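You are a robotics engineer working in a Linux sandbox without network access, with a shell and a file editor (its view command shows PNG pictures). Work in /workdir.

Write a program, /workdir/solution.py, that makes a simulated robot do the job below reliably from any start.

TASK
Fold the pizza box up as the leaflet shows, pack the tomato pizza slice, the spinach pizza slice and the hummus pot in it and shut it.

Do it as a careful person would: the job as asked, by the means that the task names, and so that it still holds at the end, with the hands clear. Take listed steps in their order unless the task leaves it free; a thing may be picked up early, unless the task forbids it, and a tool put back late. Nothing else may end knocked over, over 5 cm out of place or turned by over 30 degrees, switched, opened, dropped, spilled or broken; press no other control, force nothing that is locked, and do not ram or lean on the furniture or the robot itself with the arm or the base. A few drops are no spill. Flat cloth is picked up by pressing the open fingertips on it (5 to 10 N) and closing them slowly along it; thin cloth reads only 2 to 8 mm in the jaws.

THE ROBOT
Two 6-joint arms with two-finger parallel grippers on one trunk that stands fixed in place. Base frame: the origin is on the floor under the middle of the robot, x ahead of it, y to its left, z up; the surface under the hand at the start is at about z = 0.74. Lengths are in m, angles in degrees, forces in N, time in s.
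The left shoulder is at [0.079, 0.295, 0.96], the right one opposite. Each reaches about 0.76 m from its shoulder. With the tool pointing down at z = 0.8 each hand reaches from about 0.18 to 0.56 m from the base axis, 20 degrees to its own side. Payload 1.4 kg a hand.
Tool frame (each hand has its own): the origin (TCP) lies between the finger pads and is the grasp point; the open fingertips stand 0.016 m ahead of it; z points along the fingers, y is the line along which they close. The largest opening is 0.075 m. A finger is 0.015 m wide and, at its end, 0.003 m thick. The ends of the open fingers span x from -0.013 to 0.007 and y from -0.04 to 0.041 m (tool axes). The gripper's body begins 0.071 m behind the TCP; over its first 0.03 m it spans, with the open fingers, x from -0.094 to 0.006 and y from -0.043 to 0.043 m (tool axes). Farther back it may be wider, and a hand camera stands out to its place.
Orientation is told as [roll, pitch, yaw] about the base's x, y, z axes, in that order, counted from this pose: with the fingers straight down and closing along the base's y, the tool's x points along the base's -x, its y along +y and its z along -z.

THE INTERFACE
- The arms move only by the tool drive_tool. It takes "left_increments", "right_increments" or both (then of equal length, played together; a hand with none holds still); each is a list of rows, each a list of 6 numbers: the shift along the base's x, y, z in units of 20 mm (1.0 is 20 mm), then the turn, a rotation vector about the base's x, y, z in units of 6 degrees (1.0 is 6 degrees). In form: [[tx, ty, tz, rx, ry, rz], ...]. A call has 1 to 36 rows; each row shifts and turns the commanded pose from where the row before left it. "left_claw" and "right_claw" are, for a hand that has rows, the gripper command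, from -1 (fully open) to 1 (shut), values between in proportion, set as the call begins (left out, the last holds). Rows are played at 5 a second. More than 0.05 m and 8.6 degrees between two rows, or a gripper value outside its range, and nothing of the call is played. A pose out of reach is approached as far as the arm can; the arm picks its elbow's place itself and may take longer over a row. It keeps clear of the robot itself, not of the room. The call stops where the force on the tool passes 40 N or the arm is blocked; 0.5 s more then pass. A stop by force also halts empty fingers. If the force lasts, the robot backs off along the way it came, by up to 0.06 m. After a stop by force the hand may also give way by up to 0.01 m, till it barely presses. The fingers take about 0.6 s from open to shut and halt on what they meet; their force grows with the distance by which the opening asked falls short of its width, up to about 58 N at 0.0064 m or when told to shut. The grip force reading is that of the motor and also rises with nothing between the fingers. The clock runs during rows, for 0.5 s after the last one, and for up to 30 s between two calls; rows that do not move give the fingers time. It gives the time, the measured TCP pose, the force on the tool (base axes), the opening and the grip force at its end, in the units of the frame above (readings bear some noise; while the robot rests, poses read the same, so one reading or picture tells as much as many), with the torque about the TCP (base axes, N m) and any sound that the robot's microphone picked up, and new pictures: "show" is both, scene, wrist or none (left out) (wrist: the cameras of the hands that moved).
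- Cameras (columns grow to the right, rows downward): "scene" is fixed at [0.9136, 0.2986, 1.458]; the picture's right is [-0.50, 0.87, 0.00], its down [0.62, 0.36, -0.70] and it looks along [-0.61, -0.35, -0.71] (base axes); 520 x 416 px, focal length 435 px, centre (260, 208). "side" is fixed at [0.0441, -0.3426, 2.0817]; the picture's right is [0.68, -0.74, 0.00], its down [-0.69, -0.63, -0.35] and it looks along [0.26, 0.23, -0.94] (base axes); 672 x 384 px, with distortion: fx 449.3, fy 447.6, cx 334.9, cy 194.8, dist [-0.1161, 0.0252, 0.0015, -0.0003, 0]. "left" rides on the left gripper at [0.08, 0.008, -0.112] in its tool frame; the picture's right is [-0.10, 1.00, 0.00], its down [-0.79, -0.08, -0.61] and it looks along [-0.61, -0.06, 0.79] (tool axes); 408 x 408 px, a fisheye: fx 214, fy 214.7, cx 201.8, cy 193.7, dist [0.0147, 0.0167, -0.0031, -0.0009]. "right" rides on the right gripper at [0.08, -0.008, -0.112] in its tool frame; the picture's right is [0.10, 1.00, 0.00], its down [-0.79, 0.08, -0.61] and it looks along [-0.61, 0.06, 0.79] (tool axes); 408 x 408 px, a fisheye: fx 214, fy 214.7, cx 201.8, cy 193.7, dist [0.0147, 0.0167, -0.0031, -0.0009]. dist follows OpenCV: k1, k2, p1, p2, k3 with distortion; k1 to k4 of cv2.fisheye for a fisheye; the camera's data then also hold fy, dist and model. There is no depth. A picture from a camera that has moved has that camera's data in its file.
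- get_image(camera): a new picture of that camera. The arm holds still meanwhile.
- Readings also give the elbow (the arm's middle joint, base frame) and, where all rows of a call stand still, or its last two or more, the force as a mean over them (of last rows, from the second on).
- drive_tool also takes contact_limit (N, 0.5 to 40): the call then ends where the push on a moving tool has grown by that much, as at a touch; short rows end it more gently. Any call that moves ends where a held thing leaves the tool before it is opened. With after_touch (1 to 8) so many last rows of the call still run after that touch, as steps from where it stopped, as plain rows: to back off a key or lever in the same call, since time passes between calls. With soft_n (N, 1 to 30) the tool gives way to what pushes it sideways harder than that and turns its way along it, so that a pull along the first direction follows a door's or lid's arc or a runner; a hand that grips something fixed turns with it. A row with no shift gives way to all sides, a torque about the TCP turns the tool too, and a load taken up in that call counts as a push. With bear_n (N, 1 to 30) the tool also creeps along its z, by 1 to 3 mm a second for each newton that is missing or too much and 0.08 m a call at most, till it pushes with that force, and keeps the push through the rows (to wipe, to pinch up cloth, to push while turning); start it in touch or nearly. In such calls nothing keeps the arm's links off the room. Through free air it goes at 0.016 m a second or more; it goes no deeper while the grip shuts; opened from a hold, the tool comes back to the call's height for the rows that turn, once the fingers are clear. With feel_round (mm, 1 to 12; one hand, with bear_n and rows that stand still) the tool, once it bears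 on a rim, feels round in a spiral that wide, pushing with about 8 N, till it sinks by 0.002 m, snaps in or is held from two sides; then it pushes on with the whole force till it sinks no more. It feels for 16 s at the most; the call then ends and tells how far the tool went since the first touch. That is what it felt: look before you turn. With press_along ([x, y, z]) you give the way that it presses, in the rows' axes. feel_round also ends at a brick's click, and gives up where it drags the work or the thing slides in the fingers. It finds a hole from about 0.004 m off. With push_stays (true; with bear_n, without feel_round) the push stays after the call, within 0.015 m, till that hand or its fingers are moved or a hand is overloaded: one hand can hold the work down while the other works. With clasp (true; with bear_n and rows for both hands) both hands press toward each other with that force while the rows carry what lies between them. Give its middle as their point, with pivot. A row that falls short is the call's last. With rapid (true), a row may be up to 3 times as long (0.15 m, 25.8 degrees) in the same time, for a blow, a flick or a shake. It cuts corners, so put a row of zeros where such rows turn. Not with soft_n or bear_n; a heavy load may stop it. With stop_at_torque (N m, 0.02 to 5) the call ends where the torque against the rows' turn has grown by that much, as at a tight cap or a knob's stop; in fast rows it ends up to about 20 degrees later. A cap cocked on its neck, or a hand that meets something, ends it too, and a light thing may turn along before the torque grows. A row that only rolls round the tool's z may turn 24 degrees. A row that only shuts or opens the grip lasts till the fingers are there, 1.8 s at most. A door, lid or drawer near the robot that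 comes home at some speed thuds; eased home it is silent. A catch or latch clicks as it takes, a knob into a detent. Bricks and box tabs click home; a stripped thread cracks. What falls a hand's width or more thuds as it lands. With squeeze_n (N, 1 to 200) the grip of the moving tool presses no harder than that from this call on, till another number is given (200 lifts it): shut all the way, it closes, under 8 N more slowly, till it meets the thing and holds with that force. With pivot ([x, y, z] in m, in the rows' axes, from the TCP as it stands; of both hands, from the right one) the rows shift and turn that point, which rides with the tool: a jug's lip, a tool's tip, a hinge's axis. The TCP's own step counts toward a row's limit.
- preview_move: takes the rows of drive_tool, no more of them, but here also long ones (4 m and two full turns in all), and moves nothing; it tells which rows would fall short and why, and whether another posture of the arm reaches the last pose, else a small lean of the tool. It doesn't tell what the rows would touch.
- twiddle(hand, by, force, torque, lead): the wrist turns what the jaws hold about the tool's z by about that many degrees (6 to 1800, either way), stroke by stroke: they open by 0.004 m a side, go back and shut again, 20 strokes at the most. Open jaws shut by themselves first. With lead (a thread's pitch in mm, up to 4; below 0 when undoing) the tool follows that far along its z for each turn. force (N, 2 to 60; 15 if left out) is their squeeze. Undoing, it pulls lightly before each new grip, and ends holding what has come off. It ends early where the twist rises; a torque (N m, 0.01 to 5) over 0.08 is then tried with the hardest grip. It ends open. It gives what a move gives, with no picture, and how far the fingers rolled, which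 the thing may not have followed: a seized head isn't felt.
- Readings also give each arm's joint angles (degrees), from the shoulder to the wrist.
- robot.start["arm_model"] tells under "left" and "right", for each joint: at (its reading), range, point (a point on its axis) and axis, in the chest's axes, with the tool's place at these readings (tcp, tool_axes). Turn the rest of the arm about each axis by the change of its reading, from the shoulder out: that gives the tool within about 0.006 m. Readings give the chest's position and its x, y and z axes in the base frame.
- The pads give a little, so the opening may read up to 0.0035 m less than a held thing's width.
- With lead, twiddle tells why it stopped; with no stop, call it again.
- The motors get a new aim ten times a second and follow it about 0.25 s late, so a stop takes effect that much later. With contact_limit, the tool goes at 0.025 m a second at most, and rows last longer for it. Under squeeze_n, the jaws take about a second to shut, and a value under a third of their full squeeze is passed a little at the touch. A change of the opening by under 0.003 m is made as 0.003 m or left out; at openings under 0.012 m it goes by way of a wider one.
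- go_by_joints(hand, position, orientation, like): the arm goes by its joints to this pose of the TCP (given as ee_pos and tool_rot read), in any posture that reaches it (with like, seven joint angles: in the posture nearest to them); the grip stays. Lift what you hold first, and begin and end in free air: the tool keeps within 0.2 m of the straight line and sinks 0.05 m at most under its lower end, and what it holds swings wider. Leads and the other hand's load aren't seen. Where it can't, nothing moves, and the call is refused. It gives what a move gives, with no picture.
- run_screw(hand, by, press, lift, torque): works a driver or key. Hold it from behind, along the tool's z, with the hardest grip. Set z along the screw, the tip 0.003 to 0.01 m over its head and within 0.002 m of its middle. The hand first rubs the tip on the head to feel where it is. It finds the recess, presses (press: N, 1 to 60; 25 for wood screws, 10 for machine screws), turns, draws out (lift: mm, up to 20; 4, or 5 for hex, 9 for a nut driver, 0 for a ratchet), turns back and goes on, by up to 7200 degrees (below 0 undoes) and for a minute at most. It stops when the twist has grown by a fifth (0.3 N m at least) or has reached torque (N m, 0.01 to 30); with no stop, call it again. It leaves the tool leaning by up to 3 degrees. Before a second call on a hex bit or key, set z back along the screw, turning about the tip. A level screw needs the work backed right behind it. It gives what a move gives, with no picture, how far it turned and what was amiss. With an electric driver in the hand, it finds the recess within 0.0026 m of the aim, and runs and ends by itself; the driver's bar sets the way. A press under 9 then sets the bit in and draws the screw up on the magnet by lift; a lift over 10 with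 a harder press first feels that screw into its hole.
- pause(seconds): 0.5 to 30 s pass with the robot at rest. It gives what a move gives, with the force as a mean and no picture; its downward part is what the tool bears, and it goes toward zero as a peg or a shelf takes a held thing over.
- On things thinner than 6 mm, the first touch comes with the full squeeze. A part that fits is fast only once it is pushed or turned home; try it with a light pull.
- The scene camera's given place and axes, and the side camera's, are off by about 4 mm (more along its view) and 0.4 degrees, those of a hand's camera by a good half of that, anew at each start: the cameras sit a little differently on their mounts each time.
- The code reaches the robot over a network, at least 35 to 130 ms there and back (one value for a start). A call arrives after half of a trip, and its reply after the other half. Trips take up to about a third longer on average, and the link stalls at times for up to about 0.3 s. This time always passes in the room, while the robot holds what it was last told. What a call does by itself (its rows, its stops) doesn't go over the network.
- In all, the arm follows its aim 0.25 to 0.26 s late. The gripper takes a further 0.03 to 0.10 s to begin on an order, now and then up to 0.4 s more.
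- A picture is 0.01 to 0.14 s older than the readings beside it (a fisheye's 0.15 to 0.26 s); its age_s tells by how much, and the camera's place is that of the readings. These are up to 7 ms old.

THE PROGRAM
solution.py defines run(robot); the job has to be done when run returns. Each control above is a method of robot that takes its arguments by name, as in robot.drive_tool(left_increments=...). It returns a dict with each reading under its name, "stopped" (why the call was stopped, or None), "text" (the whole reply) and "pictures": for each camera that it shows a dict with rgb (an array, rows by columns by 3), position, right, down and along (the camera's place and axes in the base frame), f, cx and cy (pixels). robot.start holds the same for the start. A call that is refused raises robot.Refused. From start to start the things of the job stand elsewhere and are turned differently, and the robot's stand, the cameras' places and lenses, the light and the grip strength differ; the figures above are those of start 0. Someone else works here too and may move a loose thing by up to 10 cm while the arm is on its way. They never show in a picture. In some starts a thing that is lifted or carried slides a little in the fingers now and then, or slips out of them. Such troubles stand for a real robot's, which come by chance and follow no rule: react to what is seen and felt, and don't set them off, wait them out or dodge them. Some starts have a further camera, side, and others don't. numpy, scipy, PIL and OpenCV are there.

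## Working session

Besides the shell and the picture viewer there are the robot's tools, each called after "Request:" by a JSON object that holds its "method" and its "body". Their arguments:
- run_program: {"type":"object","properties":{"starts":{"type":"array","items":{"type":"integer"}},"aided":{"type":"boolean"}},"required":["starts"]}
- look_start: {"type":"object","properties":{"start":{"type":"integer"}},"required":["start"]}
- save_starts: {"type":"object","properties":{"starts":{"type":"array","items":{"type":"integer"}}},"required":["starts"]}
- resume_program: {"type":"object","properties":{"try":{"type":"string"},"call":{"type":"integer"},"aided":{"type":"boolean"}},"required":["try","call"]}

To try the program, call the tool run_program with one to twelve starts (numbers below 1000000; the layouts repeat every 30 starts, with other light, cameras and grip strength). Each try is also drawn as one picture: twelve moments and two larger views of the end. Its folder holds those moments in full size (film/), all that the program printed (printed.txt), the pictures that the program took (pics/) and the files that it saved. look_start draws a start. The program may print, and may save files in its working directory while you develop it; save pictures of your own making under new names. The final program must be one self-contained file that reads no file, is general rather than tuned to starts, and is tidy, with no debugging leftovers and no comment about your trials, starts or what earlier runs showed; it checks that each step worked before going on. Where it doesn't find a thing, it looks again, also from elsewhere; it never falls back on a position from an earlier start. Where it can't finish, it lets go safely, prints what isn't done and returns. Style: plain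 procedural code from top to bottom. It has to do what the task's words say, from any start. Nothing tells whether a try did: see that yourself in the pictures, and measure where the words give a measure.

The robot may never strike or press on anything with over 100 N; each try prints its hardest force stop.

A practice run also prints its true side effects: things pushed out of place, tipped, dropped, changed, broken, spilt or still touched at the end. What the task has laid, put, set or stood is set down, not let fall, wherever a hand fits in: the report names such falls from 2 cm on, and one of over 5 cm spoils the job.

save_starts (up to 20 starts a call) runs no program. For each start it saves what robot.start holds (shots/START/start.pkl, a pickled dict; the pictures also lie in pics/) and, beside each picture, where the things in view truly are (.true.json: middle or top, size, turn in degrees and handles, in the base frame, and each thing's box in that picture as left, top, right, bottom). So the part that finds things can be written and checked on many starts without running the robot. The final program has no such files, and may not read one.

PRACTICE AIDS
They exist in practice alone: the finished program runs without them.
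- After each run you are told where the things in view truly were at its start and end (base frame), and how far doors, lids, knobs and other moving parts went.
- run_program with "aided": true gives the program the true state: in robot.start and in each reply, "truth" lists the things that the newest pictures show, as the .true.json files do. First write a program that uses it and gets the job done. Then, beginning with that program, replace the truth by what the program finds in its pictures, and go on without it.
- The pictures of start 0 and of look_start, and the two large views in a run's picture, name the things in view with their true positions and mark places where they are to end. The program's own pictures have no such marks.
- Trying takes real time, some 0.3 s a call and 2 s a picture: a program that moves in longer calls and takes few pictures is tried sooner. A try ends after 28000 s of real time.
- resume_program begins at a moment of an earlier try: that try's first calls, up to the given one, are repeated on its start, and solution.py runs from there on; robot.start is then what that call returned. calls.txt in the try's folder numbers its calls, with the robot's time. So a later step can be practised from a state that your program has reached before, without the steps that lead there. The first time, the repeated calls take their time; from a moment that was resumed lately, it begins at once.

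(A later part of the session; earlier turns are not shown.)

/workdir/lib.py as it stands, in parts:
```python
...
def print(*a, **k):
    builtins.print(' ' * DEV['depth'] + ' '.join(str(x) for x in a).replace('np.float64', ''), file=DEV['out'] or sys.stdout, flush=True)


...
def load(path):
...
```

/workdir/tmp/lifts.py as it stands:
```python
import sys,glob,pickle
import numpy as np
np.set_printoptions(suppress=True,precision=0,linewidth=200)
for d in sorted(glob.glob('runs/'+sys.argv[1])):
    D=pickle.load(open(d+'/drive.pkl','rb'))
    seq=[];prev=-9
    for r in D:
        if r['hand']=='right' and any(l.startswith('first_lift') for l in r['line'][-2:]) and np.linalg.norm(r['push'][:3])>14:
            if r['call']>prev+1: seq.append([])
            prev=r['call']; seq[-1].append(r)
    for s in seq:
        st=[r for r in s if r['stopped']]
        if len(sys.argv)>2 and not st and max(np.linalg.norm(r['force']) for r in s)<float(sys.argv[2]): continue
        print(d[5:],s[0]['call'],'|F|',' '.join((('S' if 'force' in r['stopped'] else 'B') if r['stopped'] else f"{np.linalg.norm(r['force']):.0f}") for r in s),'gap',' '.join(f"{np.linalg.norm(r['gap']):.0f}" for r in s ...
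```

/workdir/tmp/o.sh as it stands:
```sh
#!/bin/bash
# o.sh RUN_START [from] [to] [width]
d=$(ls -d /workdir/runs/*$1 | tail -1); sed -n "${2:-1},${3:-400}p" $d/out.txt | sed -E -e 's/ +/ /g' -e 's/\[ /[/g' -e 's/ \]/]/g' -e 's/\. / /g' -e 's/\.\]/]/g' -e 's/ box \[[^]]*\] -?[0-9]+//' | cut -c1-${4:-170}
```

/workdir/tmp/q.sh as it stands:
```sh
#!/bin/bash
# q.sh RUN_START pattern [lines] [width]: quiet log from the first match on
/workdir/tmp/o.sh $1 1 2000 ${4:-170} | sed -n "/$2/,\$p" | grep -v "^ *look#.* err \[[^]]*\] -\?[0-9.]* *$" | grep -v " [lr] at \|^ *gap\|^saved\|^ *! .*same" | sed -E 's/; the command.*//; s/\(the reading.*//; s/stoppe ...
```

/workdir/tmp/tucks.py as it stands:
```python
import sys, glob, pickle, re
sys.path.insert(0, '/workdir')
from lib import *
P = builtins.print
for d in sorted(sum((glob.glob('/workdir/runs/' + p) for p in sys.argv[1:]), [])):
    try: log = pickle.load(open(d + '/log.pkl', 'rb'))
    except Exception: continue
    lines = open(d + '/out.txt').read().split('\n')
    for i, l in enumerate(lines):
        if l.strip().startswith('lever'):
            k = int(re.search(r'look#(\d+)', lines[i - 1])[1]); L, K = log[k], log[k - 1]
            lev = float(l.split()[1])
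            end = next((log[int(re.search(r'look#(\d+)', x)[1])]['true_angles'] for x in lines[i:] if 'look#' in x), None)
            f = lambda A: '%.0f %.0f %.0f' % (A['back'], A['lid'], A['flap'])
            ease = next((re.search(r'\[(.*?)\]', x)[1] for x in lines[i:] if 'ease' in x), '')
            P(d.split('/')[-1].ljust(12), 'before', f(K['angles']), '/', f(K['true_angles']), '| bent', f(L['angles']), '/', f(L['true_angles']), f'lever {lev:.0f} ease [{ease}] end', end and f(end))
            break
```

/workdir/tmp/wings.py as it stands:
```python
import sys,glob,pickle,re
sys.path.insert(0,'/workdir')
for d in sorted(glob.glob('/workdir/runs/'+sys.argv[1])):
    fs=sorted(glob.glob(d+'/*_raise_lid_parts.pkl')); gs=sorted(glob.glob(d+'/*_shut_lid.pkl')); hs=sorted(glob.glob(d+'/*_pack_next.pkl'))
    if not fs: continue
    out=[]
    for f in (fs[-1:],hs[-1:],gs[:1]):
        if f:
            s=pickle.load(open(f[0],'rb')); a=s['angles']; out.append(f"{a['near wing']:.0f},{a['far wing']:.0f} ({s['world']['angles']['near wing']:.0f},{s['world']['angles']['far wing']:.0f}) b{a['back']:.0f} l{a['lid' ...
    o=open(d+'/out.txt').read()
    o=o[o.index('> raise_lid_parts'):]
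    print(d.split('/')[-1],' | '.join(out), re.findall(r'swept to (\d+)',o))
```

```bash
cd /workdir && python3 - <<'EOF'
import pickle,numpy as np
np.set_printoptions(suppress=True,precision=1,linewidth=200)
D=pickle.load(open('runs/120_start32/drive.pkl','rb'))
for r in D:
    if r['call'] in (151,152,214,215): print(r['call'],r['stopped'],r['gap'],r['turn'],r['lead'],r['force'],r['dt'], (r['went'][:3]*1000), np.degrees(r['went'][3:]))
EOF
grep -n "^152 \|^151 \|^153 " runs/120_start32/calls.txt | cut -c1-400; python3 tmp/lifts.py '120_start*' 0 | cut -c1-170 | head -70
```

```text
151 None [-49.1 -31.9 -60.1] [-8.7  2.2 -0. ] [ 0.9  1.  13.3 -9.7  7.6  0.4] [3.1, -0.5, 22.0] 1.6000000000000227 [-3.4 -0.2  3.3] [ 0.7 -5.8 -0. ]
152 stopped in row 5 (right hand): the force on the tool passed its limit at 40 N (the readings are from after the stop); the commanded pose is now the measured one [-63.3 -36.1 -62. ] [-9.2  5.4  0.1] [ 0.9  1.7 12.7 -6.5  7.1 -0.3] [1.9, -0.7, 3.0] 1.8000000000000114 [ 0.5 -0.3  7.9] [ 1.1 -6.8 -0.2]
214 None [-77.8 -33.3 -62. ] [-8.5 10.3  1.6] [ 0.8  2.7  9.6 -0.   3.9 -2.7] [4.8, 1.3, 10.9] 1.599999999999966 [-3.  -0.6  2.3] [ 0.9 -5.6  0.2]
215 stopped in row 5 (right hand): the arm was blocked (hand on something outside); the commanded pose is now the measured one [-77.6 -31.9 -64.2] [-8.6 10.6  1.5] [ 0.9  3.3  9.2  0.1  3.7 -2.9] [0.9, 0.3, 2.8] 2.6000000000000227 [ 0.9  0.2 10.2] [ 1.3 -7.2 -0.3]
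151:151 293.8 s drive_tool
152:152 295.6 s drive_tool
153:153 297.4 s drive_tool
120_start30 37 |F| 22 24 25 27 27 22 24 22 18 gap 31 30 33 33 38 44 54 61 66 F [-3. -1. 24.] [-5. -1. 27.]
120_start30 116 |F| 24 23 21 21 22 20 15 gap 87 82 74 83 94 97 105 F [-2. -2. 23.] [ 3. -0. 21.]
120_start30 132 |F| 22 23 22 22 21 20 17 14 23 gap 88 83 77 87 97 100 100 99 118 F [-1. -0. 23.] [ 2. -1. 22.]
120_start30 155 |F| 24 22 22 22 22 20 19 17 21 gap 76 72 61 65 71 71 71 72 87 F [-2. -1. 22.] [ 2.  4. 22.]
120_start30 399 |F| 21 25 26 27 27 26 23 20 gap 32 32 30 29 36 45 54 67 F [-4. -1. 25.] [-4.  2. 26.]
120_start30 419 |F| 21 25 25 25 27 24 23 22 21 gap 31 31 30 28 35 44 55 63 70 F [-4. -1. 25.] [-5.  1. 25.]
120_start30 442 |F| 22 19 20 20 20 18 gap 74 59 64 73 84 98 F [ 1.  0. 19.] [ 3. -0. 20.]
120_start30 461 |F| 23 22 21 19 19 17 15 B 11 gap 74 68 62 72 91 93 97 98 107 F [-3. -1. 21.] [ 0. -1. 19.]
120_start30 484 |F| 22 21 21 20 19 18 16 14 21 gap 73 68 62 74 86 90 94 95 112 F [-3. -0. 20.] [ 4. -0. 20.]
120_start30 503 |F| 21 19 21 22 27 27 23 23 21 gap 41 32 31 34 51 52 47 50 50 F [-0. -1. 19.] [ 2. -2. 21.]
120_start31 36 |F| 22 26 26 26 24 21 17 gap 30 33 33 33 37 42 55 F [-6. -1. 26.] [-5. -1. 26.]
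120_start31 52 |F| 21 24 26 25 24 24 22 21 19 gap 31 30 34 33 37 46 52 59 64 F [-4. -2. 23.] [-4.  0. 25.]
120_start31 130 |F| 22 20 22 gap 88 79 78 F [ 5.  2. 19.] [-1. -1. 22.]
120_start31 143 |F| 24 23 22 21 22 19 16 13 15 gap 86 80 70 79 90 93 102 100 115 F [-3. -1. 22.] [ 3. -0. 21.]
120_start31 162 |F| 24 25 21 22 22 19 18 22 19 gap 68 73 53 57 62 62 63 79 75 F [-4. -0. 25.] [ 3.  2. 22.]
120_start31 400 |F| 19 25 24 26 26 24 19 gap 34 37 36 32 36 44 53 F [-5.  0. 24.] [-3.  1. 26.]
120_start31 417 |F| 18 22 24 26 25 24 23 21 20 gap 34 37 36 32 37 46 56 64 70 F [-5.  1. 22.] [-3.  2. 26.]
120_start31 440 |F| 23 22 23 gap 81 75 72 F [-1.  0. 22.] [-1. -0. 23.]
120_start31 464 |F| 22 19 22 gap 80 65 71 F [ 1.  1. 19.] [-1.  0. 22.]
120_start31 479 |F| 22 20 22 21 20 18 gap 80 67 66 75 87 99 F [ 0.  1. 20.] [ 3. -0. 21.]
120_start31 495 |F| 23 19 20 gap 45 34 35 F [-2. -2. 19.] [ 2.  0. 20.]
120_start31 509 |F| 23 19 21 20 28 27 24 22 21 gap 45 33 34 37 57 56 53 55 55 F [-2. -1. 18.] [ 1. -2. 20.]
120_start31 587 |F| 21 19 21 21 20 18 14 gap 79 65 68 78 89 96 99 F [ 3.  1. 18.] [ 1. -0. 21.]
120_start31 608 |F| 23 23 21 22 21 18 14 12 15 gap 78 72 65 76 87 99 101 101 115 F [-3.  0. 22.] [ 2. -0. 22.]
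120_start32 39 |F| 22 21 26 25 25 20 gap 36 31 39 33 36 42 F [-6. -1. 20.] [-6.  0. 24.]
120_start32 56 |F| 21 21 25 25 22 21 21 19 17 gap 34 31 37 32 36 45 54 62 68 F [-4. -1. 21.] [-4.  1. 24.]
120_start32 128 |F| 22 21 21 21 21 18 13 gap 87 80 71 82 93 97 106 F [ 4.  2. 20.] [ 2. -2. 21.]
120_start32 148 |F| 23 22 22 22 S gap 89 80 73 84 96 F [ 5.  1. 21.] [ 3. -0. 22.]
120_start32 180 |F| 22 21 22 21 S gap 90 78 76 86 98 F [ 1. -0. 21.] [ 3. -0. 21.]
120_start32 207 |F| 22 20 21 22 20 18 14 12 B B B B gap 91 79 78 88 99 107 108 105 106 136 141 128 F [ 4.  1. 20.] [ 3. -0. 21.]
120_start32 239 |F| 23 21 22 23 23 21 19 17 19 gap 77 64 62 67 73 73 72 71 85 F [-3. -1. 21.] [ 2.  2. 23.]
120_start32 469 |F| 22 25 25 25 25 21 22 21 19 gap 34 34 33 30 36 44 55 62 68 F [-5. -0. 24.] [-4.  0. 25.]
120_start32 492 |F| 23 20 22 22 gap 81 70 72 82 F [ 4.  0. 20.] [-2. -1. 22.]
120_start32 510 |F| 22 18 21 21 22 gap 82 65 72 83 94 F [ 2.  0. 18.] [ 2. -0. 21.]
120_start32 529 |F| 22 20 22 21 21 19 16 gap 80 63 68 78 90 93 100 F [-3.  0. 19.] [ 3.  0. 21.]
120_start32 548 |F| 22 19 21 22 26 25 22 21 20 gap 44 32 35 37 56 54 54 55 55 F [ 0. -2. 19.] [ 3. -2. 22.]
120_start32 622 |F| 23 19 22 22 20 18 17 14 20 gap 79 62 67 77 89 95 98 100 117 F [-1. -1. 19.] [ 3. -1. 22.]
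120_start48 38 |F| 23 25 25 26 27 24 24 23 21 gap 33 36 35 35 41 47 58 65 70 F [-3. -0. 25.] [-5. -1. 26.]
120_start48 128 |F| 23 23 22 23 22 18 15 gap 89 84 76 85 96 99 105 F [-2. -2. 23.] [ 4. -1. 23.]
120_start48 147 |F| 24 22 22 21 20 16 gap 88 81 75 84 95 105 F [ 3.  1. 22.] [ 2. -0. 21.]
120_start48 167 |F| 24 24 22 21 21 20 gap 89 87 76 85 96 99 F [-2. -0. 24.] [ 2. -0. 21.]
120_start48 182 |F| 24 25 23 22 23 21 18 17 19 gap 71 69 57 61 66 66 66 65 79 F [-4. -2. 25.] [ 0.  2. 22.]
120_start48 205 |F| 24 22 22 22 S gap 88 82 74 82 93 F [ 0. -1. 22.] [ 3. -2. 22.]
120_start48 230 |F| 25 22 23 23 23 20 19 16 24 gap 91 84 79 89 99 103 103 102 121 F [ 4.  1. 22.] [ 3. -2. 22.]
120_start48 449 |F| 21 21 25 26 26 25 23 22 20 gap 34 34 33 30 35 43 54 62 68 F [-4.  0. 21.] [-4.  3. 25.]
120_start48 472 |F| 23 22 21 21 20 18 15 13 19 gap 78 70 69 78 90 93 97 96 114 F [ 4.  1. 21.] [ 3. -0. 21.]
120_start48 491 |F| 23 22 21 22 24 23 21 20 18 gap 45 41 36 40 51 56 54 55 56 F [-1. -3. 22.] [ 3. -1. 21.]
120_start52 74 |F| 23 24 24 26 27 25 20 16 gap 29 33 32 32 37 44 53 65 F [-0.  2. 24.] [-4. -1. 26.]
120_start52 106 |F| 22 27 25 26 26 24 22 22 20 gap 30 33 33 33 39 46 54 65 70 F [-6. -2. 26.] [-4. -1. 26.]
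120_start52 190 |F| 23 22 22 21 20 15 gap 88 81 74 84 95 98 F [ 5.  1. 21.] [ 2. -2. 21.]
120_start52 210 |F| 23 21 22 22 21 20 16 13 21 gap 89 82 77 86 97 99 101 99 118 F [ 3.  0. 21.] [ 0. -1. 22.]
120_start52 229 |F| 23 23 21 21 21 20 19 17 20 gap 73 67 61 64 68 68 68 66 80 F [ 2.  4. 22.] [ 2.  3. 21.]
120_start52 458 |F| 19 19 25 25 26 23 24 22 21 gap 37 36 37 33 39 46 57 65 71 F [-1.  1. 19.] [-3.  2. 25.]
120_start52 496 |F| 22 20 20 20 19 18 16 13 21 gap 83 76 72 81 92 95 98 98 116 F [ 0. -0. 20.] [ 4. -1. 20.]
120_start52 519 |F| 22 23 20 20 27 26 22 21 20 gap 49 48 39 41 62 61 57 61 61 F [-2. -2. 23.] [ 3. -2. 20.]
120_start54 73 |F| 23 21 26 27 25 24 22 22 20 gap 47 41 50 49 52 55 60 68 71 F [ 1.  3. 21.] [-5. -0. 26.]
120_start54 159 |F| 23 22 21 21 20 18 16 B B 20 gap 93 85 79 89 99 103 102 101 113 126 F [ 4. -1. 22.] [ 3. -0. 21.]
120_start54 180 |F| 23 21 21 20 21 16 15 B 24 22 gap 92 87 79 88 101 103 103 101 115 126 F [ 2.  0. 21.] [ 2. -1. 20.]
120_start54 201 |F| 23 25 23 22 23 20 18 16 19 gap 75 79 60 64 68 68 67 69 83 F [-3. -2. 25.] [ 4.  3. 22.]
120_start54 443 |F| 21 25 27 26 27 25 24 23 21 gap 45 48 43 38 41 47 56 63 68 F [-4. -2. 24.] [-4. -2. 26.]
120_start54 463 |F| 22 26 21 21 19 18 15 B 12 gap 92 98 78 87 98 101 102 100 97 F [-3.  0. 26.] [ 3.  3. 21.]
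120_start54 483 |F| 23 21 19 19 19 16 12 B B 18 24 gap 90 81 75 85 97 105 103 101 109 121 130 F [ 4.  0. 21.] [ 2.  1. 18.]
120_start54 505 |F| 23 22 20 21 20 17 23 21 19 gap 60 56 48 51 54 55 74 72 70 F [ 0. -1. 22.] [ 4. -1. 21.]
120_start55 37 |F| 22 28 25 26 26 23 24 22 20 gap 32 36 34 33 39 46 57 65 71 F [-4. -1. 28.] [-4. -1. 25.]
120_start55 109 |F| 23 25 23 21 22 19 16 gap 88 90 78 86 96 101 102 F [-4. -2. 25.] [ 2. -1. 21.]
120_start55 128 |F| 22 22 22 20 20 17 16 13 B 18 gap 88 83 76 87 103 104 106 104 106 115 F [ 5.  0. 22.] [ 1. -0. 20.]
120_start55 152 |F| 23 23 22 22 21 19 17 16 20 gap 75 74 63 66 71 71 72 70 83 F [ 3.  4. 23.] [ 2.  4. 21.]
120_start55 412 |F| 19 25 24 25 27 25 24 22 21 gap 32 36 32 30 37 45 57 65 71 F [-3. -0. 25.] [-4.  2. 25.]
120_start55 432 |F| 23 24 22 22 19 18 15 14 22 gap 77 76 65 73 84 95 96 97 113 F [ 2.  1. 24.] [ 3. -0. 22.]
120_start55 450 |F| 23 21 21 21 28 25 24 22 21 gap 45 41 35 37 56 54 53 55 56 F [-2. -1. 21.] [ 4. -2. 21.]
```

```bash
cd /workdir && tmp/q.sh 120_start57 "> shut_lid" 30 200 | head -30; grep -n "t \[.*| s \[" runs/120_start57/out.txt | tail -2; python3 tmp/wings.py '120_start*' | cut -c1-150; python3 tmp/tucks.py '120_start*' | cut -c1-200
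```

```text
> shut_lid 
 > lower_lid 
 felt 62.86492810953925
 look#67 left 0.86err [-3 -1] 0.7 OFF {fbe: 86/90}
 > tuck 
 lever 22.930418200505784 87.02630914324793 71.61653288258084 103.95423418022047
 look#69 left,right,scene,side 0.97err [1 1] -0.2 {back: 87, flap: 87} OFF {nbe: 85/89, flap: 71/87, fbe: 85/89}
ALL DONE t [-19 -37 11] 90 | s [-25 31 11] 89 | h [54 20 13] 153
> clear_hands 
end: call 752 t 1505.6 real 1351 s cpu 157 s
249:t [-19. -37.  11.] 91 | s [-25.  30.  11.] 90 | h [54. 20. 13.] 154
305:ALL DONE t [-19. -37.  11.] 90 | s [-25.  31.  11.] 89 | h [54. 20. 13.] 153
120_start30 90,88 (92,90) b0 l-0 f50 | 90,88 (91,91) b39 l-0 f44 | 89,88 (88,89) b88 l95 f85 ['164', '163', '100']
120_start31 94,88 (97,90) b0 l-0 f53 | 94,88 (93,91) b39 l-0 f45 | 93,88 (94,89) b88 l95 f85 ['166', '104', '164']
120_start32 93,92 (96,93) b0 l-0 f49 | 93,92 (92,94) b38 l-0 f45 | 92,91 (93,94) b88 l95 f85 ['164', '100', '161', '172']
120_start48 92,88 (92,90) b0 l-0 f53 | 92,88 (91,92) b33 l-1 f44 | 91,88 (90,90) b88 l94 f86 ['161', '164', '102']
120_start52 94,87 (94,89) b0 l-0 f53 | 94,87 (93,89) b39 l-0 f44 | 93,88 (92,87) b88 l95 f85 ['161', '164', '104']
120_start54 95,92 (96,94) b0 l-0 f50 | 95,92 (95,95) b37 l-1 f46 | 94,92 (94,93) b88 l94 f85 ['167', '167', '166', '100']
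120_start55 91,89 (91,92) b0 l-0 f55 | 91,89 (88,92) b39 l-0 f44 | 90,88 (87,90) b88 l94 f85 ['161', '162', '104']
120_start56 91,93 (91,95) b0 l-0 f50 | 91,93 (90,96) b38 l-0 f46 | 90,92 (89,95) b88 l95 f85 ['168', '162', '99']
120_start57 90,88 (92,91) b0 l-0 f53 | 90,88 (85,91) b38 l-1 f46 | 90,88 (87,89) b87 l92 f87 ['163', '162', '103']
120_start58 90,87 (91,88) b0 l-0 f54 | 90,87 (90,90) b38 l-0 f45 | 89,88 (90,88) b88 l95 f85 ['163', '161', '104']
120_start59 91,88 (92,90) b0 l-0 f54 | 91,88 (91,90) b39 l-0 f44 | 89,88 (89,89) b88 l95 f84 ['167', '162', '104']
120_start63 94,91 (94,93) b0 l-0 f56 | 94,91 (94,94) b39 l-0 f45 | 93,91 (93,92) b88 l95 f85 ['161', '167', '166', '109']
120_start30  before 91 63 44 / 90 63 44 | bent 87 69 103 / 85 71 103 lever 28 ease [-2.1 66.3 56.2] end 88 95 85
120_start31  before 91 62 46 / 90 63 44 | bent 88 68 101 / 85 72 99 lever 26 ease [ 0.4 68.1 52. ] end 88 95 85
120_start32  before 91 61 47 / 90 62 44 | bent 89 66 104 / 85 70 101 lever 26 ease [ 0.5 69.4 52.9] end 88 95 85
120_start48  before 92 63 44 / 90 64 43 | bent 86 70 100 / 85 72 101 lever 24 ease [ 0.  68.9 52.2] end 88 94 86
120_start52  before 92 63 45 / 90 65 44 | bent 87 69 101 / 85 72 100 lever 29 ease [-1.2 69.  52.4] end 88 95 85
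120_start54  before 91 65 46 / 90 66 45 | bent 87 72 99 / 85 74 99 lever 27 ease [-0.1 68.2 50.7] end 88 94 85
120_start55  before 92 65 44 / 90 66 43 | bent 87 72 107 / 85 74 107 lever 25 ease [-1.3 69.  52.5] end 88 94 85
120_start56  before 90 62 46 / 90 61 45 | bent 87 67 102 / 84 70 101 lever 28 ease [ 0.1 68.7 53.9] end 88 95 85
120_start57  before 91 65 46 / 90 66 45 | bent 87 72 104 / 85 74 104 lever 23 ease [ 0.6 71.2 52.4] end 87 92 87
120_start58  before 91 61 46 / 90 62 44 | bent 87 67 100 / 84 70 99 lever 27 ease [ 0.7 68.1 56.9] end 88 95 85
120_start59  before 91 61 45 / 90 61 43 | bent 88 66 94 / 84 70 92 lever 29 ease [-0.5 68.5 55. ] end 88 95 84
120_start63  before 91 64 45 / 90 64 44 | bent 87 71 100 / 85 74 100 lever 25 ease [-3.  68.3 52.3] end 88 95 85
```

```bash
cd /workdir && tmp/q.sh 120_start54 "> pack_next" 150 170 | grep -v "rise\|tip \[" | head -90
```

```text
> pack_next 
 station pack 0.420 0.012 6 cost 6, here 685
 > carry_box 
 > fetch tomato pizza slice
 grip 18.9 [385 168.1] -91 7
 > pick tomato pizza slice 7
 touch 0.4 after 1
 > put tomato pizza slice 7
 STOPPED (left hand): the held thing left the tool
 in hand [33.5 -35.4] 0.0 was -1.0 to [-21 -38]
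 food#11 tomato 1.56 err [5 4] 0
> pack_next 
 > fetch tomato pizza slice
 grip 29.7 [383.4 178.4] -87 7
 > pick tomato pizza slice 7
 touch 4.4 after 1
 > put tomato pizza slice 7
 in hand [-0.6 3.5] 0.51 was -0.5 to [-21 -38]
 touch 1.7 after 1
 t [-20.4 -37.8] 89
> pack_next 
 > fetch spinach pizza slice
 grip 1.8 [599.9 103] -11 28
 > pick spinach pizza slice 28
 touch 5.1 after 1
 touch 9.4 after 1
 > draw_in spinach pizza slice
 touch rating 6.9 ('left', array([-21.7, 3.4, -0])) z [0.44, -0.0, -0.9] x [-0.9, 0.01, -0.44]
 touch -0.7 after 1
 grip 10.4 [599.6 71.1] -10 35
 > pick spinach pizza slice 35
 touch -0.8 after 1
 food#26 spinac 0.32 MISSED err [8 -2] -14
 > put spinach pizza slice 35
 in hand [-3 -7.1] 0.04 was 0.4 to [-23 29]
 touch 1.7 after 1
 t [-20.2 -38.1] 89
 s [-19.6 27.3] -92
 touch 3.5 after 1
 touch 2.2 after 1
 look#73 left 0.91err [9 -5] -0.3 {back: 37} 
 t [-19.9 -38.7] 89
 s [-26 27.2] -92
> pack_next 
 > fetch hummus pot
 grip -0.2 [749.5 117.2] -60 27
 > draw_in hummus pot
 touch rating -4.3 ('left', array([5., -0., -0])) z [0.74, -0.2, -0.64] x [0.26, 0.97, -0.0]
 touch -4.4 after 2
 grip -0.2 [685.7 110.3] -30 27
 > draw_in hummus pot
 touch rating -3.6 ('left', array([4.9, 0.8, -0])) z [0.66, 0.04, -0.75] x [-0.49, -0.74, -0.46]
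 touch 4.5 after 1
 grip -0.5 [638.8 96.5] -90 27
 > draw_in hummus pot
 touch rating 0.9 ('left', array([5., -0., -0])) z [0.59, 0.01, -0.81] x [-0.81, -0.01, -0.59]
 touch -0.2 after 1
 grip 5.6 [574.3 94.8] -15 23
 > pick hummus pot 23
 touch 9.6 after 1
 > draw_in hummus pot
 touch rating 6.4 ('left', array([-0., 5., -0])) z [0.51, -0.01, -0.86] x [-0.86, 0.02, -0.52]
 touch 1.6 after 1
 grip 8.3 [574.1 63.7] -15 27
 > pick hummus pot 27
 touch 2.8 after 1
 food#49 hummus 0.45 MISSED err [9 -11]
 > put hummus pot 27
 in hand [-0.4 0.5] 0.68 was -0.8 to [55 16]
 touch 2.4 after 1
 t [-19.7 -39] 89
 s [-25.7 27.1] -92
 h [54.8 12] 15
t [-20 -39 11] 90 | s [-25 28 11] 90 | h [57 16 13] 27
> shut_lid 
 station shut 0.420 -0.050 -2 cost 4, here 154
 > carry_box 
 > lower_lid 
 felt 62.94378115188379
 look#80 left 0.79err [7 -7] 0.4 OFF {fbe: 86/90}
 > tuck 
 lever 26.943935132281993 86.84639388823858 71.73722615168298 98.88451375383438
 look#82 left,right,scene,side 0.97err [6 -4] -0.3 {back: 88, lid: 94, flap: 85} OFF {lid: 88/94, flap: 73/85, fbe: 85/89}
ALL DONE t [-21 -39 11] 90 | s [-25 29 11] 90 | h [56 17 13] 28
> clear_hands 
end: call 998 t 1921.4 real 1617 s cpu 150 s
```

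```bash
cd /workdir && cat build.py && grep -n "print(\|peek(\|DEV\[" src/[a-i]_*.py | cut -c1-150 && python3 -c "import pyflakes" 
```

```text
#!/usr/bin/env python3
"""build.py            -> solution.py is the final program
   build.py 'code'     -> the final program + src/dev.py, whose run() executes the code given"""
import re, sys, glob, os
parts = sorted(glob.glob('/workdir/src/[a-z]_*.py'))
text = ''
for p in parts:
    s = re.sub(r'^from [a-z]_\w+ import \*\n+', '', open(p).read(), flags=re.M)
    text += s.rstrip('\n') + '\n\n\n'
text = text.rstrip('\n') + '\n'
open('/workdir/final.py', 'w').write(text)
dev = open('/workdir/src/dev.py').read()
open('/workdir/lib.py', 'w').write(text + '\n\n' + dev)
if len(sys.argv) > 1:
    body = sys.argv[1] if sys.argv[1] != '-' else sys.stdin.read()
    text += '\n\n' + dev + '\n\ndef script():\n' + ''.join('    ' + l + '\n' for l in body.strip('\n').split('\n')) + '\n\nrun = dev_run\n'
open('/workdir/solution.py', 'w').write(text)
compile(text, 'solution.py', 'exec')
print(len(open('/workdir/final.py').read().split('\n')), 'lines')
src/d_see.py:184:        print("shares", np.array([share_found([view], box, world["angles"]) for view in views]).round(2).tolist(), world["near edge"]
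src/f_fold.py:58:    print(f"pinched {opening('right') - length:.1f}, inner finger at", (apply(inverse(C) @ T, mm(0, inner * opening("right") / 2, 16)
src/f_fold.py:66:    print("rolled", trail)
src/f_fold.py:135:            print("felt", state())
src/f_fold.py:143:        DEV['peek'] and peek("right", f"felt {state()[0]:.0f} here {here()} extra {extra:.1f}", finger)
src/f_fold.py:146:    print(f"swept to {angle:.0f} lever {lever:.0f} extra {extra:.1f}")
src/f_fold.py:261:    peek("left", "in")
src/f_fold.py:263:    peek("left", "clamped")
src/f_fold.py:268:            peek("left", f"{rows[-1, :2]}")
src/f_fold.py:303:        peek("left", f"{rows[-1, :4].round()}", finger)
src/f_fold.py:310:            peek("left", f"squeeze {squeeze}")
src/f_fold.py:314:        peek("left", f"ease {squeeze}")
src/f_fold.py:332:        peek("right", f"press {press}")
src/g_pack.py:75:    print(f"rise {rise:.1f}")
src/g_pack.py:94:    print(f"touch {high:.1f} after {_ + 1}")
src/g_pack.py:141:    print(f"touch rating {best:.1f} {chosen[:2]} z {chosen[2][:, 2].round(2).tolist()} x {chosen[2][:, 0].round(2).tolist()}")
src/g_pack.py:162:                    print(f"  tip {(true_pose(hand) - T)[:3, 3] * 1000} J3 {read_joints(hand)[2]:.0f}")
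src/g_pack.py:163:                    DEV['peek'] and peek(hand, 'drag')
src/g_pack.py:165:        print(f"dragged {way * 1000} tip {apply(true_pose(hand), mm(7, 0, 16)) * 1000} true {DEV['things'].get(name, {}).get('centre
src/g_pack.py:191:        peek("left", f"high {high:.1f} off {off[:2] * 1000}")
src/g_pack.py:213:    peek("left", "shut")
src/g_pack.py:248:    peek("left", f"set {high:.1f}")
src/g_pack.py:275:    print("in hand", (inverse(frame) @ T)[:2, 3] * 1000, round(score, 2), "was", round(seat[0, 3] * 1000, 1), "to", place)
src/g_pack.py:305:        print("grip", round(rating, 1), frame[:2, 3] * 1000, round(heading(frame)), tilt)
src/g_pack.py:327:    print("aside", frame[:2, 3] * 1000, round(heading(frame)), round(rating(frame), 1))
src/g_pack.py:367:                print(name[0], world["packed"][name][:2, 3] * 1000, round(heading(world["packed"][name])))
src/h_shut.py:52:        peek("right", f"{rows[-1].round()}", (0, rows[-1, 3] / 2 + 2, 16))
src/h_shut.py:57:    print("felt", felt)
src/h_shut.py:80:            peek("left", f"{rows[-1].round()} want {flap_point(*rows[-1, :2], lever)}", (0, -2, 16))
src/h_shut.py:81:            peek("right", "   ", finger)
src/h_shut.py:95:        print("again", lever)
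src/h_shut.py:101:    print("lever", lever, world["angles"]["back"], world["angles"]["lid"], world["angles"]["flap"])
src/h_shut.py:107:        peek("left", "ease", (0, -2, 16))
src/h_shut.py:109:    peek("right", "left off", finger)
src/h_shut.py:112:        peek("right", f"press {press}", finger)
src/i_main.py:67:        print("Not done:", trouble)Traceback (most recent call last):
  File "<string>", line 1, in <module>
    import pyflakes
ModuleNotFoundError: No module named 'pyflakes'
```

```bash
cd /workdir && cat src/d_see.py
```

```text
from c_arm import *


# ---------------------------------------------------------------- looking

JOINT_DOUBT = np.array([0.3, 0.5, 0.5, 0.8, 0.8, 0.8])     # degrees by which a joint's offset may change between looks
LOOKOUTS = ((0.28, 0.15, 8, 0), (0.36, 0.33, 20, -10), (0.47, 0.12, 28, -10), (0.36, 0.0, 10, -10), (0.52, 0.0, 35, -25))
CELLS = np.stack(np.meshgrid(np.arange(0.15, 0.8, 0.01), np.arange(0.06, 0.5, 0.01), TABLE + np.arange(0.005, 0.1, 0.015), indexing="ij"), -1)


def view_of(camera, picture, doubt=1.0):
    if camera in HANDS:
        T, J = forward(camera, true_joints(camera))
        J = J * np.repeat([np.pi / 180, 1], 3)[:, None] * JOINT_DOUBT * doubt
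        covariance = J @ J.T + np.diag(np.repeat([0.001, 0.1], 3)) ** 2
        view = make_view(picture, T @ world[camera]["mount"], T[:3, 3], covariance, world["near edge"])
        return dict(view, camera=camera, joints=true_joints(camera))
    T = world["cameras"].get(camera, camera_pose(picture))
    spread = [0.001, 0.06] if camera in world["cameras"] else [0.004, 0.35]
    return dict(make_view(picture, T, T[:3, 3], np.diag(np.repeat(spread, 3)) ** 2, world["near edge"]), camera=camera)


def take_view(camera, doubt=1.0):
    return view_of(camera, world["robot"].get_image(camera=camera)["pictures"][camera], doubt)


def adopt(view):
    """Keep what a fit has shown about a camera's place."""
    if view["camera"] in HANDS:
        correct(view["camera"], view["pose"] @ inverse(world[view["camera"]]["mount"]), view["joints"])
    else:
        world["cameras"].setdefault(view["camera"], view["pose"])


def level(T):
    return pose([*T[:2, 3], TABLE], turn([0, 0, heading(T)]))


def heading(T):
    return np.degrees(np.arctan2(T[1, 0], T[0, 0]))


def expect(name, angle, doubt):
    """Note the angle that a crease should have now, for the next look to check."""
    world["angles"][name], world["doubts"][name], world["play"][name] = float(angle), doubt, 2.0


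def track(**angles):
    """Note the angles that the hands hold these creases at, so nearly that the next look only has to adjust them."""
    for name, angle in angles.items():
        world["angles"][name], world["play"][name] = float(angle), 1.5 if name == "back" else 4.0
        world["doubts"].pop(name, None)


def front_bend():
    """How far the inner wall is turned over against the front wall."""
    return world["angles"]["top"] + world["angles"]["inner"]


def best_angles(views, box, angles, name):
    """Try all angles of a crease that is in doubt; those of the front and back walls go together with the bend above."""
    def rated(tries, index, reach):
        surprise = np.array([sum((one[key] - world["angles"][key]) ** 2 for key in one) for one in tries]) / world["doubts"][name] ** 2
        return scan_angles(views, box, [{**angles, **one} for one in tries], index, reach) - np.minimum(4, surprise / 2)

    def refined(one):
        spread = {**dict.fromkeys(HINGES, 0.1), **dict.fromkeys(one, 6.0)}
        found = fit_box([dict(view) for view in views], box, {**angles, **one}, [1e-4] * 3 + [0.01] * 3, spread, (8, 6, 4, 2))[1]
        return {key: found[key] for key in one}

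    behind = [ear for ear in HINGES if ear.endswith(name + " ear")]
    index = EDGES[edges_moved_by([name, *behind]) & ~edges_moved_by({"flap"} & set(world["doubts"]) - {name})]
    if name not in ("front", "back"):
        ears = [key for key in world["doubts"] if PANELS[key][0] == name and " ear" in key]
        steps = np.arange(-60 if " ear" in name else 0, np.clip(world["angles"][name] + 1.4 * world["doubts"][name], 100, 150), 2.0)
        tries = [{name: angle, **dict.fromkeys(ears, bend)} for bend in (0, -10, -20, -32)[:4 if ears else 1] for angle in steps]
        return tries[np.argmax(np.convolve(np.pad(rated(tries, index, 1.5), 1, "edge"), [1, 2, 1], "valid"))]
    best = []
    for walls in np.arange(0, 108, 3.0).reshape(-1, 4):
        tries = [{"front": wall, "top": bend / 2, "inner": bend / 2} if name == "front" else {"back": wall, "lid": bend / 2}
                 for wall in walls[walls < 97] for bend in np.arange(0, 196, 6.0) if name == "back" or bend < front_bend() + 100]
        best.append(refined(tries[np.argmax(rated(tries, index[::2], 3.0))]))
    return best[np.argmax(rated(best, index, 1.5))]


def fit_state(views, box, shift):
    """The box's pose and angles that fit the views best, and the share of its edges that are found with them."""
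    def trial(start):
        copies = [dict(view) for view in views]
        return share_found(copies, *fit_box(copies, start, angles, box_spread, world["play"], (14, 9, 6, 4, 3), sure)[:2], sure)

    angles, doubts = dict(world["angles"]), world["doubts"]
    box_spread = [shift, shift, 0.0002, 0.1, 0.1, shift * 300]
    sure = EDGES[~edges_moved_by(doubts)]
    if shift > 0.007:
        box = max([box] + [pose(0.016 * way) @ box for way in RING[::4]], key=lambda start: trial(start) + 0.02 * (start is box))
    box, angles, _ = fit_box(views, box, angles, box_spread, world["play"], (14, 9, 6, 4), sure)
    scanned = [name for name in HINGES if name in doubts and name not in ("top", "inner")]
    for name in scanned * min(len(scanned), 2):
        angles.update(best_angles(views, box, angles, name))
    play = {**world["play"], **dict.fromkeys(doubts, 6.0)}
    box, angles, _ = fit_box(views, box, angles, box_spread, play, (4, 3, 2))
    for step in (mm(0, -7, -3), mm(0, 7, 3))[:2 * (front_bend() > 150)]:     # one edge of the rolled wall's top may be taken for the other
        others = [dict(view, pose=pose(box[:3, :3] @ step * (view["camera"] in HANDS)) @ view["pose"]) for view in views]
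        other = fit_box(others, box, angles, box_spread, play, (9, 6, 4, 2))[:2]
        if share_found(others, *other) > share_found(views, box, angles) + 0.005:
            views[:], (box, angles) = others, other
    return box, angles, max(share_found(some, box, angles) for some in (views, [view for view in views if view["camera"] in HANDS]))


def share_found(views, box, angles, index=EDGES):
    found, due = edge_support(views, box, angles, index)
    return found.sum() / (due.sum() + 10)


def registered(view, box):
    """The view with its camera's pose sought afresh, if that rides on a hand, for a box at this place."""
    if view["camera"] not in HANDS:
        return dict(view, pose=view["given"])
    angles, sure = world["angles"], EDGES[~edges_moved_by(world["doubts"])]
    seen = search_box([dict(view, pose=view["given"])], box, angles, 0.06, 8)
    tries = [dict(view, pose=T @ view["given"]) for T in (np.eye(4), box @ inverse(seen))]
    for one in tries:
        fit_box([one], box, angles, [1e-4] * 3 + [0.01] * 3, world["play"], (14, 9, 6, 4, 3), sure)
    return max(tries, key=lambda one: share_found([one], box, angles, sure))


def look(*cameras, shift=0.002):
    """Take pictures and bring up to date where the box and the hands are; search if the box is not where it was."""
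    views = [take_view(camera) for camera in cameras]
    box, angles, share = fit_state(views, world["box"], shift)
    if share < 0.56:
        others = [dict(view, pose=view["given"]) for view in views]
        others += [take_view(camera) for camera in world["cameras"] if camera not in cameras]
        found = search_box(others, world["box"], world["angles"], 0.14, 30)
        again = fit_state(others, found, 0.01)
        if min(share_found([view], *again[:2]) for view in others[:len(views)]) < 0.5:
            others = [registered(view, again[0]) for view in others]
            again = fit_state(others, again[0], 0.005)
        if again[2] > share:
            views, (box, angles, share) = others, again
    world["share"] = share
    if share < 0.4:
        raise Halted("the box was not seen")
    moved = np.linalg.norm(box[:2, 3] - world["box"][:2, 3])
    world.update(box=level(box), angles=angles, doubts={})
    for view in views:
        adopt(view)
    if moved > 0.03 + shift:
        raise Halted("the box has been moved")
    return views


def calibrate_mount(hand, reply):
    """Measure a hand camera's place from a picture of its open fingers, and keep the clearest result."""
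    arm, picture = world[hand], reply["pictures"][hand]
    given = inverse(read_pose(reply, hand)) @ camera_pose(picture)
    mount, share = fit_mount(picture, given, 1 if hand == "right" else -1)
    if share > arm.get("mount share", -1):
        arm["mount"], arm["mount share"] = mount if share > 0.5 else given, share


def over_table(x, y, z, tilt=0, yaw=0):
    return pose([x, y, z], turn([0, 0, yaw]) @ facing(tilt=tilt))


def find_blank():
    """Find the flat blank with all cameras, and with it where each camera truly is. Gives the views."""
    for x, y, enough in ((0.29, 0.0, 0.6), (0.25, 0.12, 0.55), (0.33, -0.06, 0.5)):
        move("right", over_table(x, -0.27 - y / 2, 0.98, 10), jaws=WIDEST, step=0.035)
        move("left", over_table(x, 0.16 + y, 0.98, 10), jaws=WIDEST, step=0.035)
        world["cameras"] = {}
        views = [take_view(camera) for camera in world["robot"].start["pictures"] if camera not in HANDS]
        find_near_edge(views)
        box = search_box(views, pose([0.44, -0.12, TABLE]), world["angles"], 0.28, 180)
        x, y = np.clip(box[:2, 3], (0.36, -0.14), (0.45, 0))
        move("right", over_table(x - 0.08, y - 0.19, 0.95, 10), step=0.035)
        move("left", over_table(x - 0.08, y + 0.08, 0.95, 10), step=0.035)
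        for hand in HANDS:
            reply = dict(world["reply"], **world["robot"].get_image(camera=hand))
            calibrate_mount(hand, reply)
            views.append(registered(view_of(hand, reply["pictures"][hand], 3.0), box))
        box = fit_state(views, box, 0.02)[0]
        print("shares", np.array([share_found([view], box, world["angles"]) for view in views]).round(2).tolist(), world["near edge"], (box[:2, 3] * 1000).round(0), heading(box))
        if min(share_found([view], box, world["angles"]) for view in views[-2:]) > enough:
            world["box"] = level(box)
            for view in views:
                adopt(view)
            return views
    raise NotDone("the box's blank was not found")


def table_end(views, axis, places, across):
    """Where along x or y, among these places, the pale table begins."""
    points = np.full((len(places), len(across), 3), TABLE)
    points[..., axis], points[..., 1 - axis] = places[:, None], across
    step, score = np.eye(3)[axis] * 0.008, 0
    for view in views:
        pale = 1 - ramp(view["brown"], 0.15, 0.3)
        score = score + (seen_at(view, pale * view["free"], points + step) * seen_at(view, 1 - pale, points - step)).mean(1)
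    score = np.convolve(score, [1, 2, 3, 2, 1], "same") / 9
    return places[score.argmax()] if score.max() > 0.25 else places[0]


def find_near_edge(views):
    world["near edge"] = table_end(views, 0, np.arange(0.08, 0.45, 0.002), np.arange(-0.45, 0.3, 0.01))
    for view in views:
        view["table"] = world["near edge"]


def box_points(box):
    """Points along the edges of the box as it is folded now, if it stood at this place."""
    panels = placed_panels(box, world["angles"])[EDGE_PANEL[::2]]
    return np.einsum("nij,nj->ni", panels[:, :3, :3], EDGE_POINT[::2]) + panels[:, :3, 3]


def food_rim(name, T, margin=0.0):
    """Points round the top and the bottom of a piece."""
    size = FOOD_SIZE[name]
    corners = np.sign(RING[3::6]) * (size / 2 + margin)
    rim = RING * (size[0] / 2 + margin) if name == POT else np.linspace(corners, np.roll(corners, 1, 0), 20).reshape(-1, 3)
    return apply(T, np.vstack([rim, rim - [0, 0, size[2]]]))


def carve(view):
    """Strike out of the map of other things all cells round which a view shows only the table, the box or the food."""
    shapes = [apply(T, np.c_[outline, np.zeros(len(outline))])
              for T, (_, _, _, outline) in zip(placed_panels(world["box"], world["angles"]), PANELS.values())]
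    known = np.zeros(view["brown"].shape, np.uint8)
    for shape in shapes + [food_rim(name, T, 0.008) for name, T in world["food"].items()]:
        rim = np.linspace(shape, np.roll(shape, 1, 0), 6).reshape(-1, 3)
        pixels = project(view["picture"], apply(inverse(view["pose"]), rim))
        cv2.fillConvexPoly(known, cv2.convexHull(pixels.round().astype(np.int32)), 1)
    clear = view["free"] * np.maximum(cv2.dilate(known, np.ones((5, 5), np.uint8)), view["brown"] < 0.27)
    room = cv2.distanceTransform(clear.astype(np.uint8), cv2.DIST_L2, 3) / view["picture"]["f"]
    world["taken"] &= seen_at(view, room, CELLS) * np.linalg.norm(CELLS - view["pose"][:3, 3], axis=-1) < 0.005


def other_things():
    """Points on what stands on the table beside the box and the food."""
    taken = world["taken"]
    standing = cv2.morphologyEx(taken[..., :2].all(2).astype(np.uint8), cv2.MORPH_OPEN, np.ones((3, 3), np.uint8))
    cells = CELLS[taken & (cv2.distanceTransform(1 - standing, cv2.DIST_L2, 3) < 2.5)[..., None]]
    return np.vstack([cells, cells + [0, 0, 0.01], [0, 0, 0]])


def obstacles(without=None):
    """A search tree of points on the things on the table: all but the box, or all but one piece of food."""
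    points = [other_things()]
    points += [food_rim(name, T, margin) for name, T in world["food"].items() if name != without for margin in (0, -0.012)]
    if without:
        points += [box_points(world["box"])] + [food_rim(name, world["box"] @ T) for name, T in world["packed"].items()]
    return cKDTree(np.vstack(points))


def in_box(T):
    return (np.abs(apply(inverse(world["box"]), T[:3, 3])[:2]) < (0.091, 0.081)).all()


def off_the_card(places):
    """Which of these places lie beside the box, or on its floor between the walls."""
    hull = ConvexHull(box_points(world["box"])[:, :2]).equations
    within = (np.abs(apply(inverse(world["box"]), places)[:, :2]) < (0.072, 0.06)).all(1) & (world["angles"]["back"] > 20)
    return (places[:, :2] @ hull[:, :2].T + hull[:, 2] > 0).any(1) | within


def find_food(name, views, near=pose([0.5, 0.12, TABLE]), reach=0.34):
    """Search the table, or the neighbourhood of a place, for a piece of food. Gives how clearly it showed, or 0."""
    T = level(near) @ pose([0, 0, FOOD_SIZE[name][2] + CARD * (reach < 0.2 and in_box(near))])
    T, score = search_food(views, name, T, reach, 180 if reach > 0.05 else 15, off_the_card)
    if score < 0.55:
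        return 0.0
    world["food"][name] = T
    return score


def survey():
    """Find the blank, the food, the table's ends and what else stands on it."""
    world.update(angles=dict.fromkeys(HINGES, 0.0), play=dict.fromkeys(HINGES, 0.2), doubts={}, food={}, packed={}, attempts=[], box=np.eye(4))
    world["near edge"] = 0.0
    for hand in HANDS:
        calibrate_mount(hand, world["robot"].start)
    views = find_blank()
    for x, y, tilt, yaw in LOOKOUTS[:3]:
        find_near_edge(views)
        move("left", over_table(x, y, 0.98, tilt, yaw), step=0.035)
        try:
            views += look("left")[:1]
        except Halted:
            views.append(take_view("left"))
    for name in FOOD_SIZE:
        find_food(name, [view for view in views if view["camera"] != "right"])
    world["wall"] = table_end(views, 1, np.arange(-0.8, -0.3, 0.002), world["near edge"] + np.arange(0.02, 0.35, 0.01))
    world["far limit"] = box_points(world["box"])[:, 0].max() + 0.03
    world["taken"] = CELLS[..., 0] > world["near edge"] + 0.015
    for view in views:
        if view["camera"] in HANDS:
            carve(view)
    return views
```

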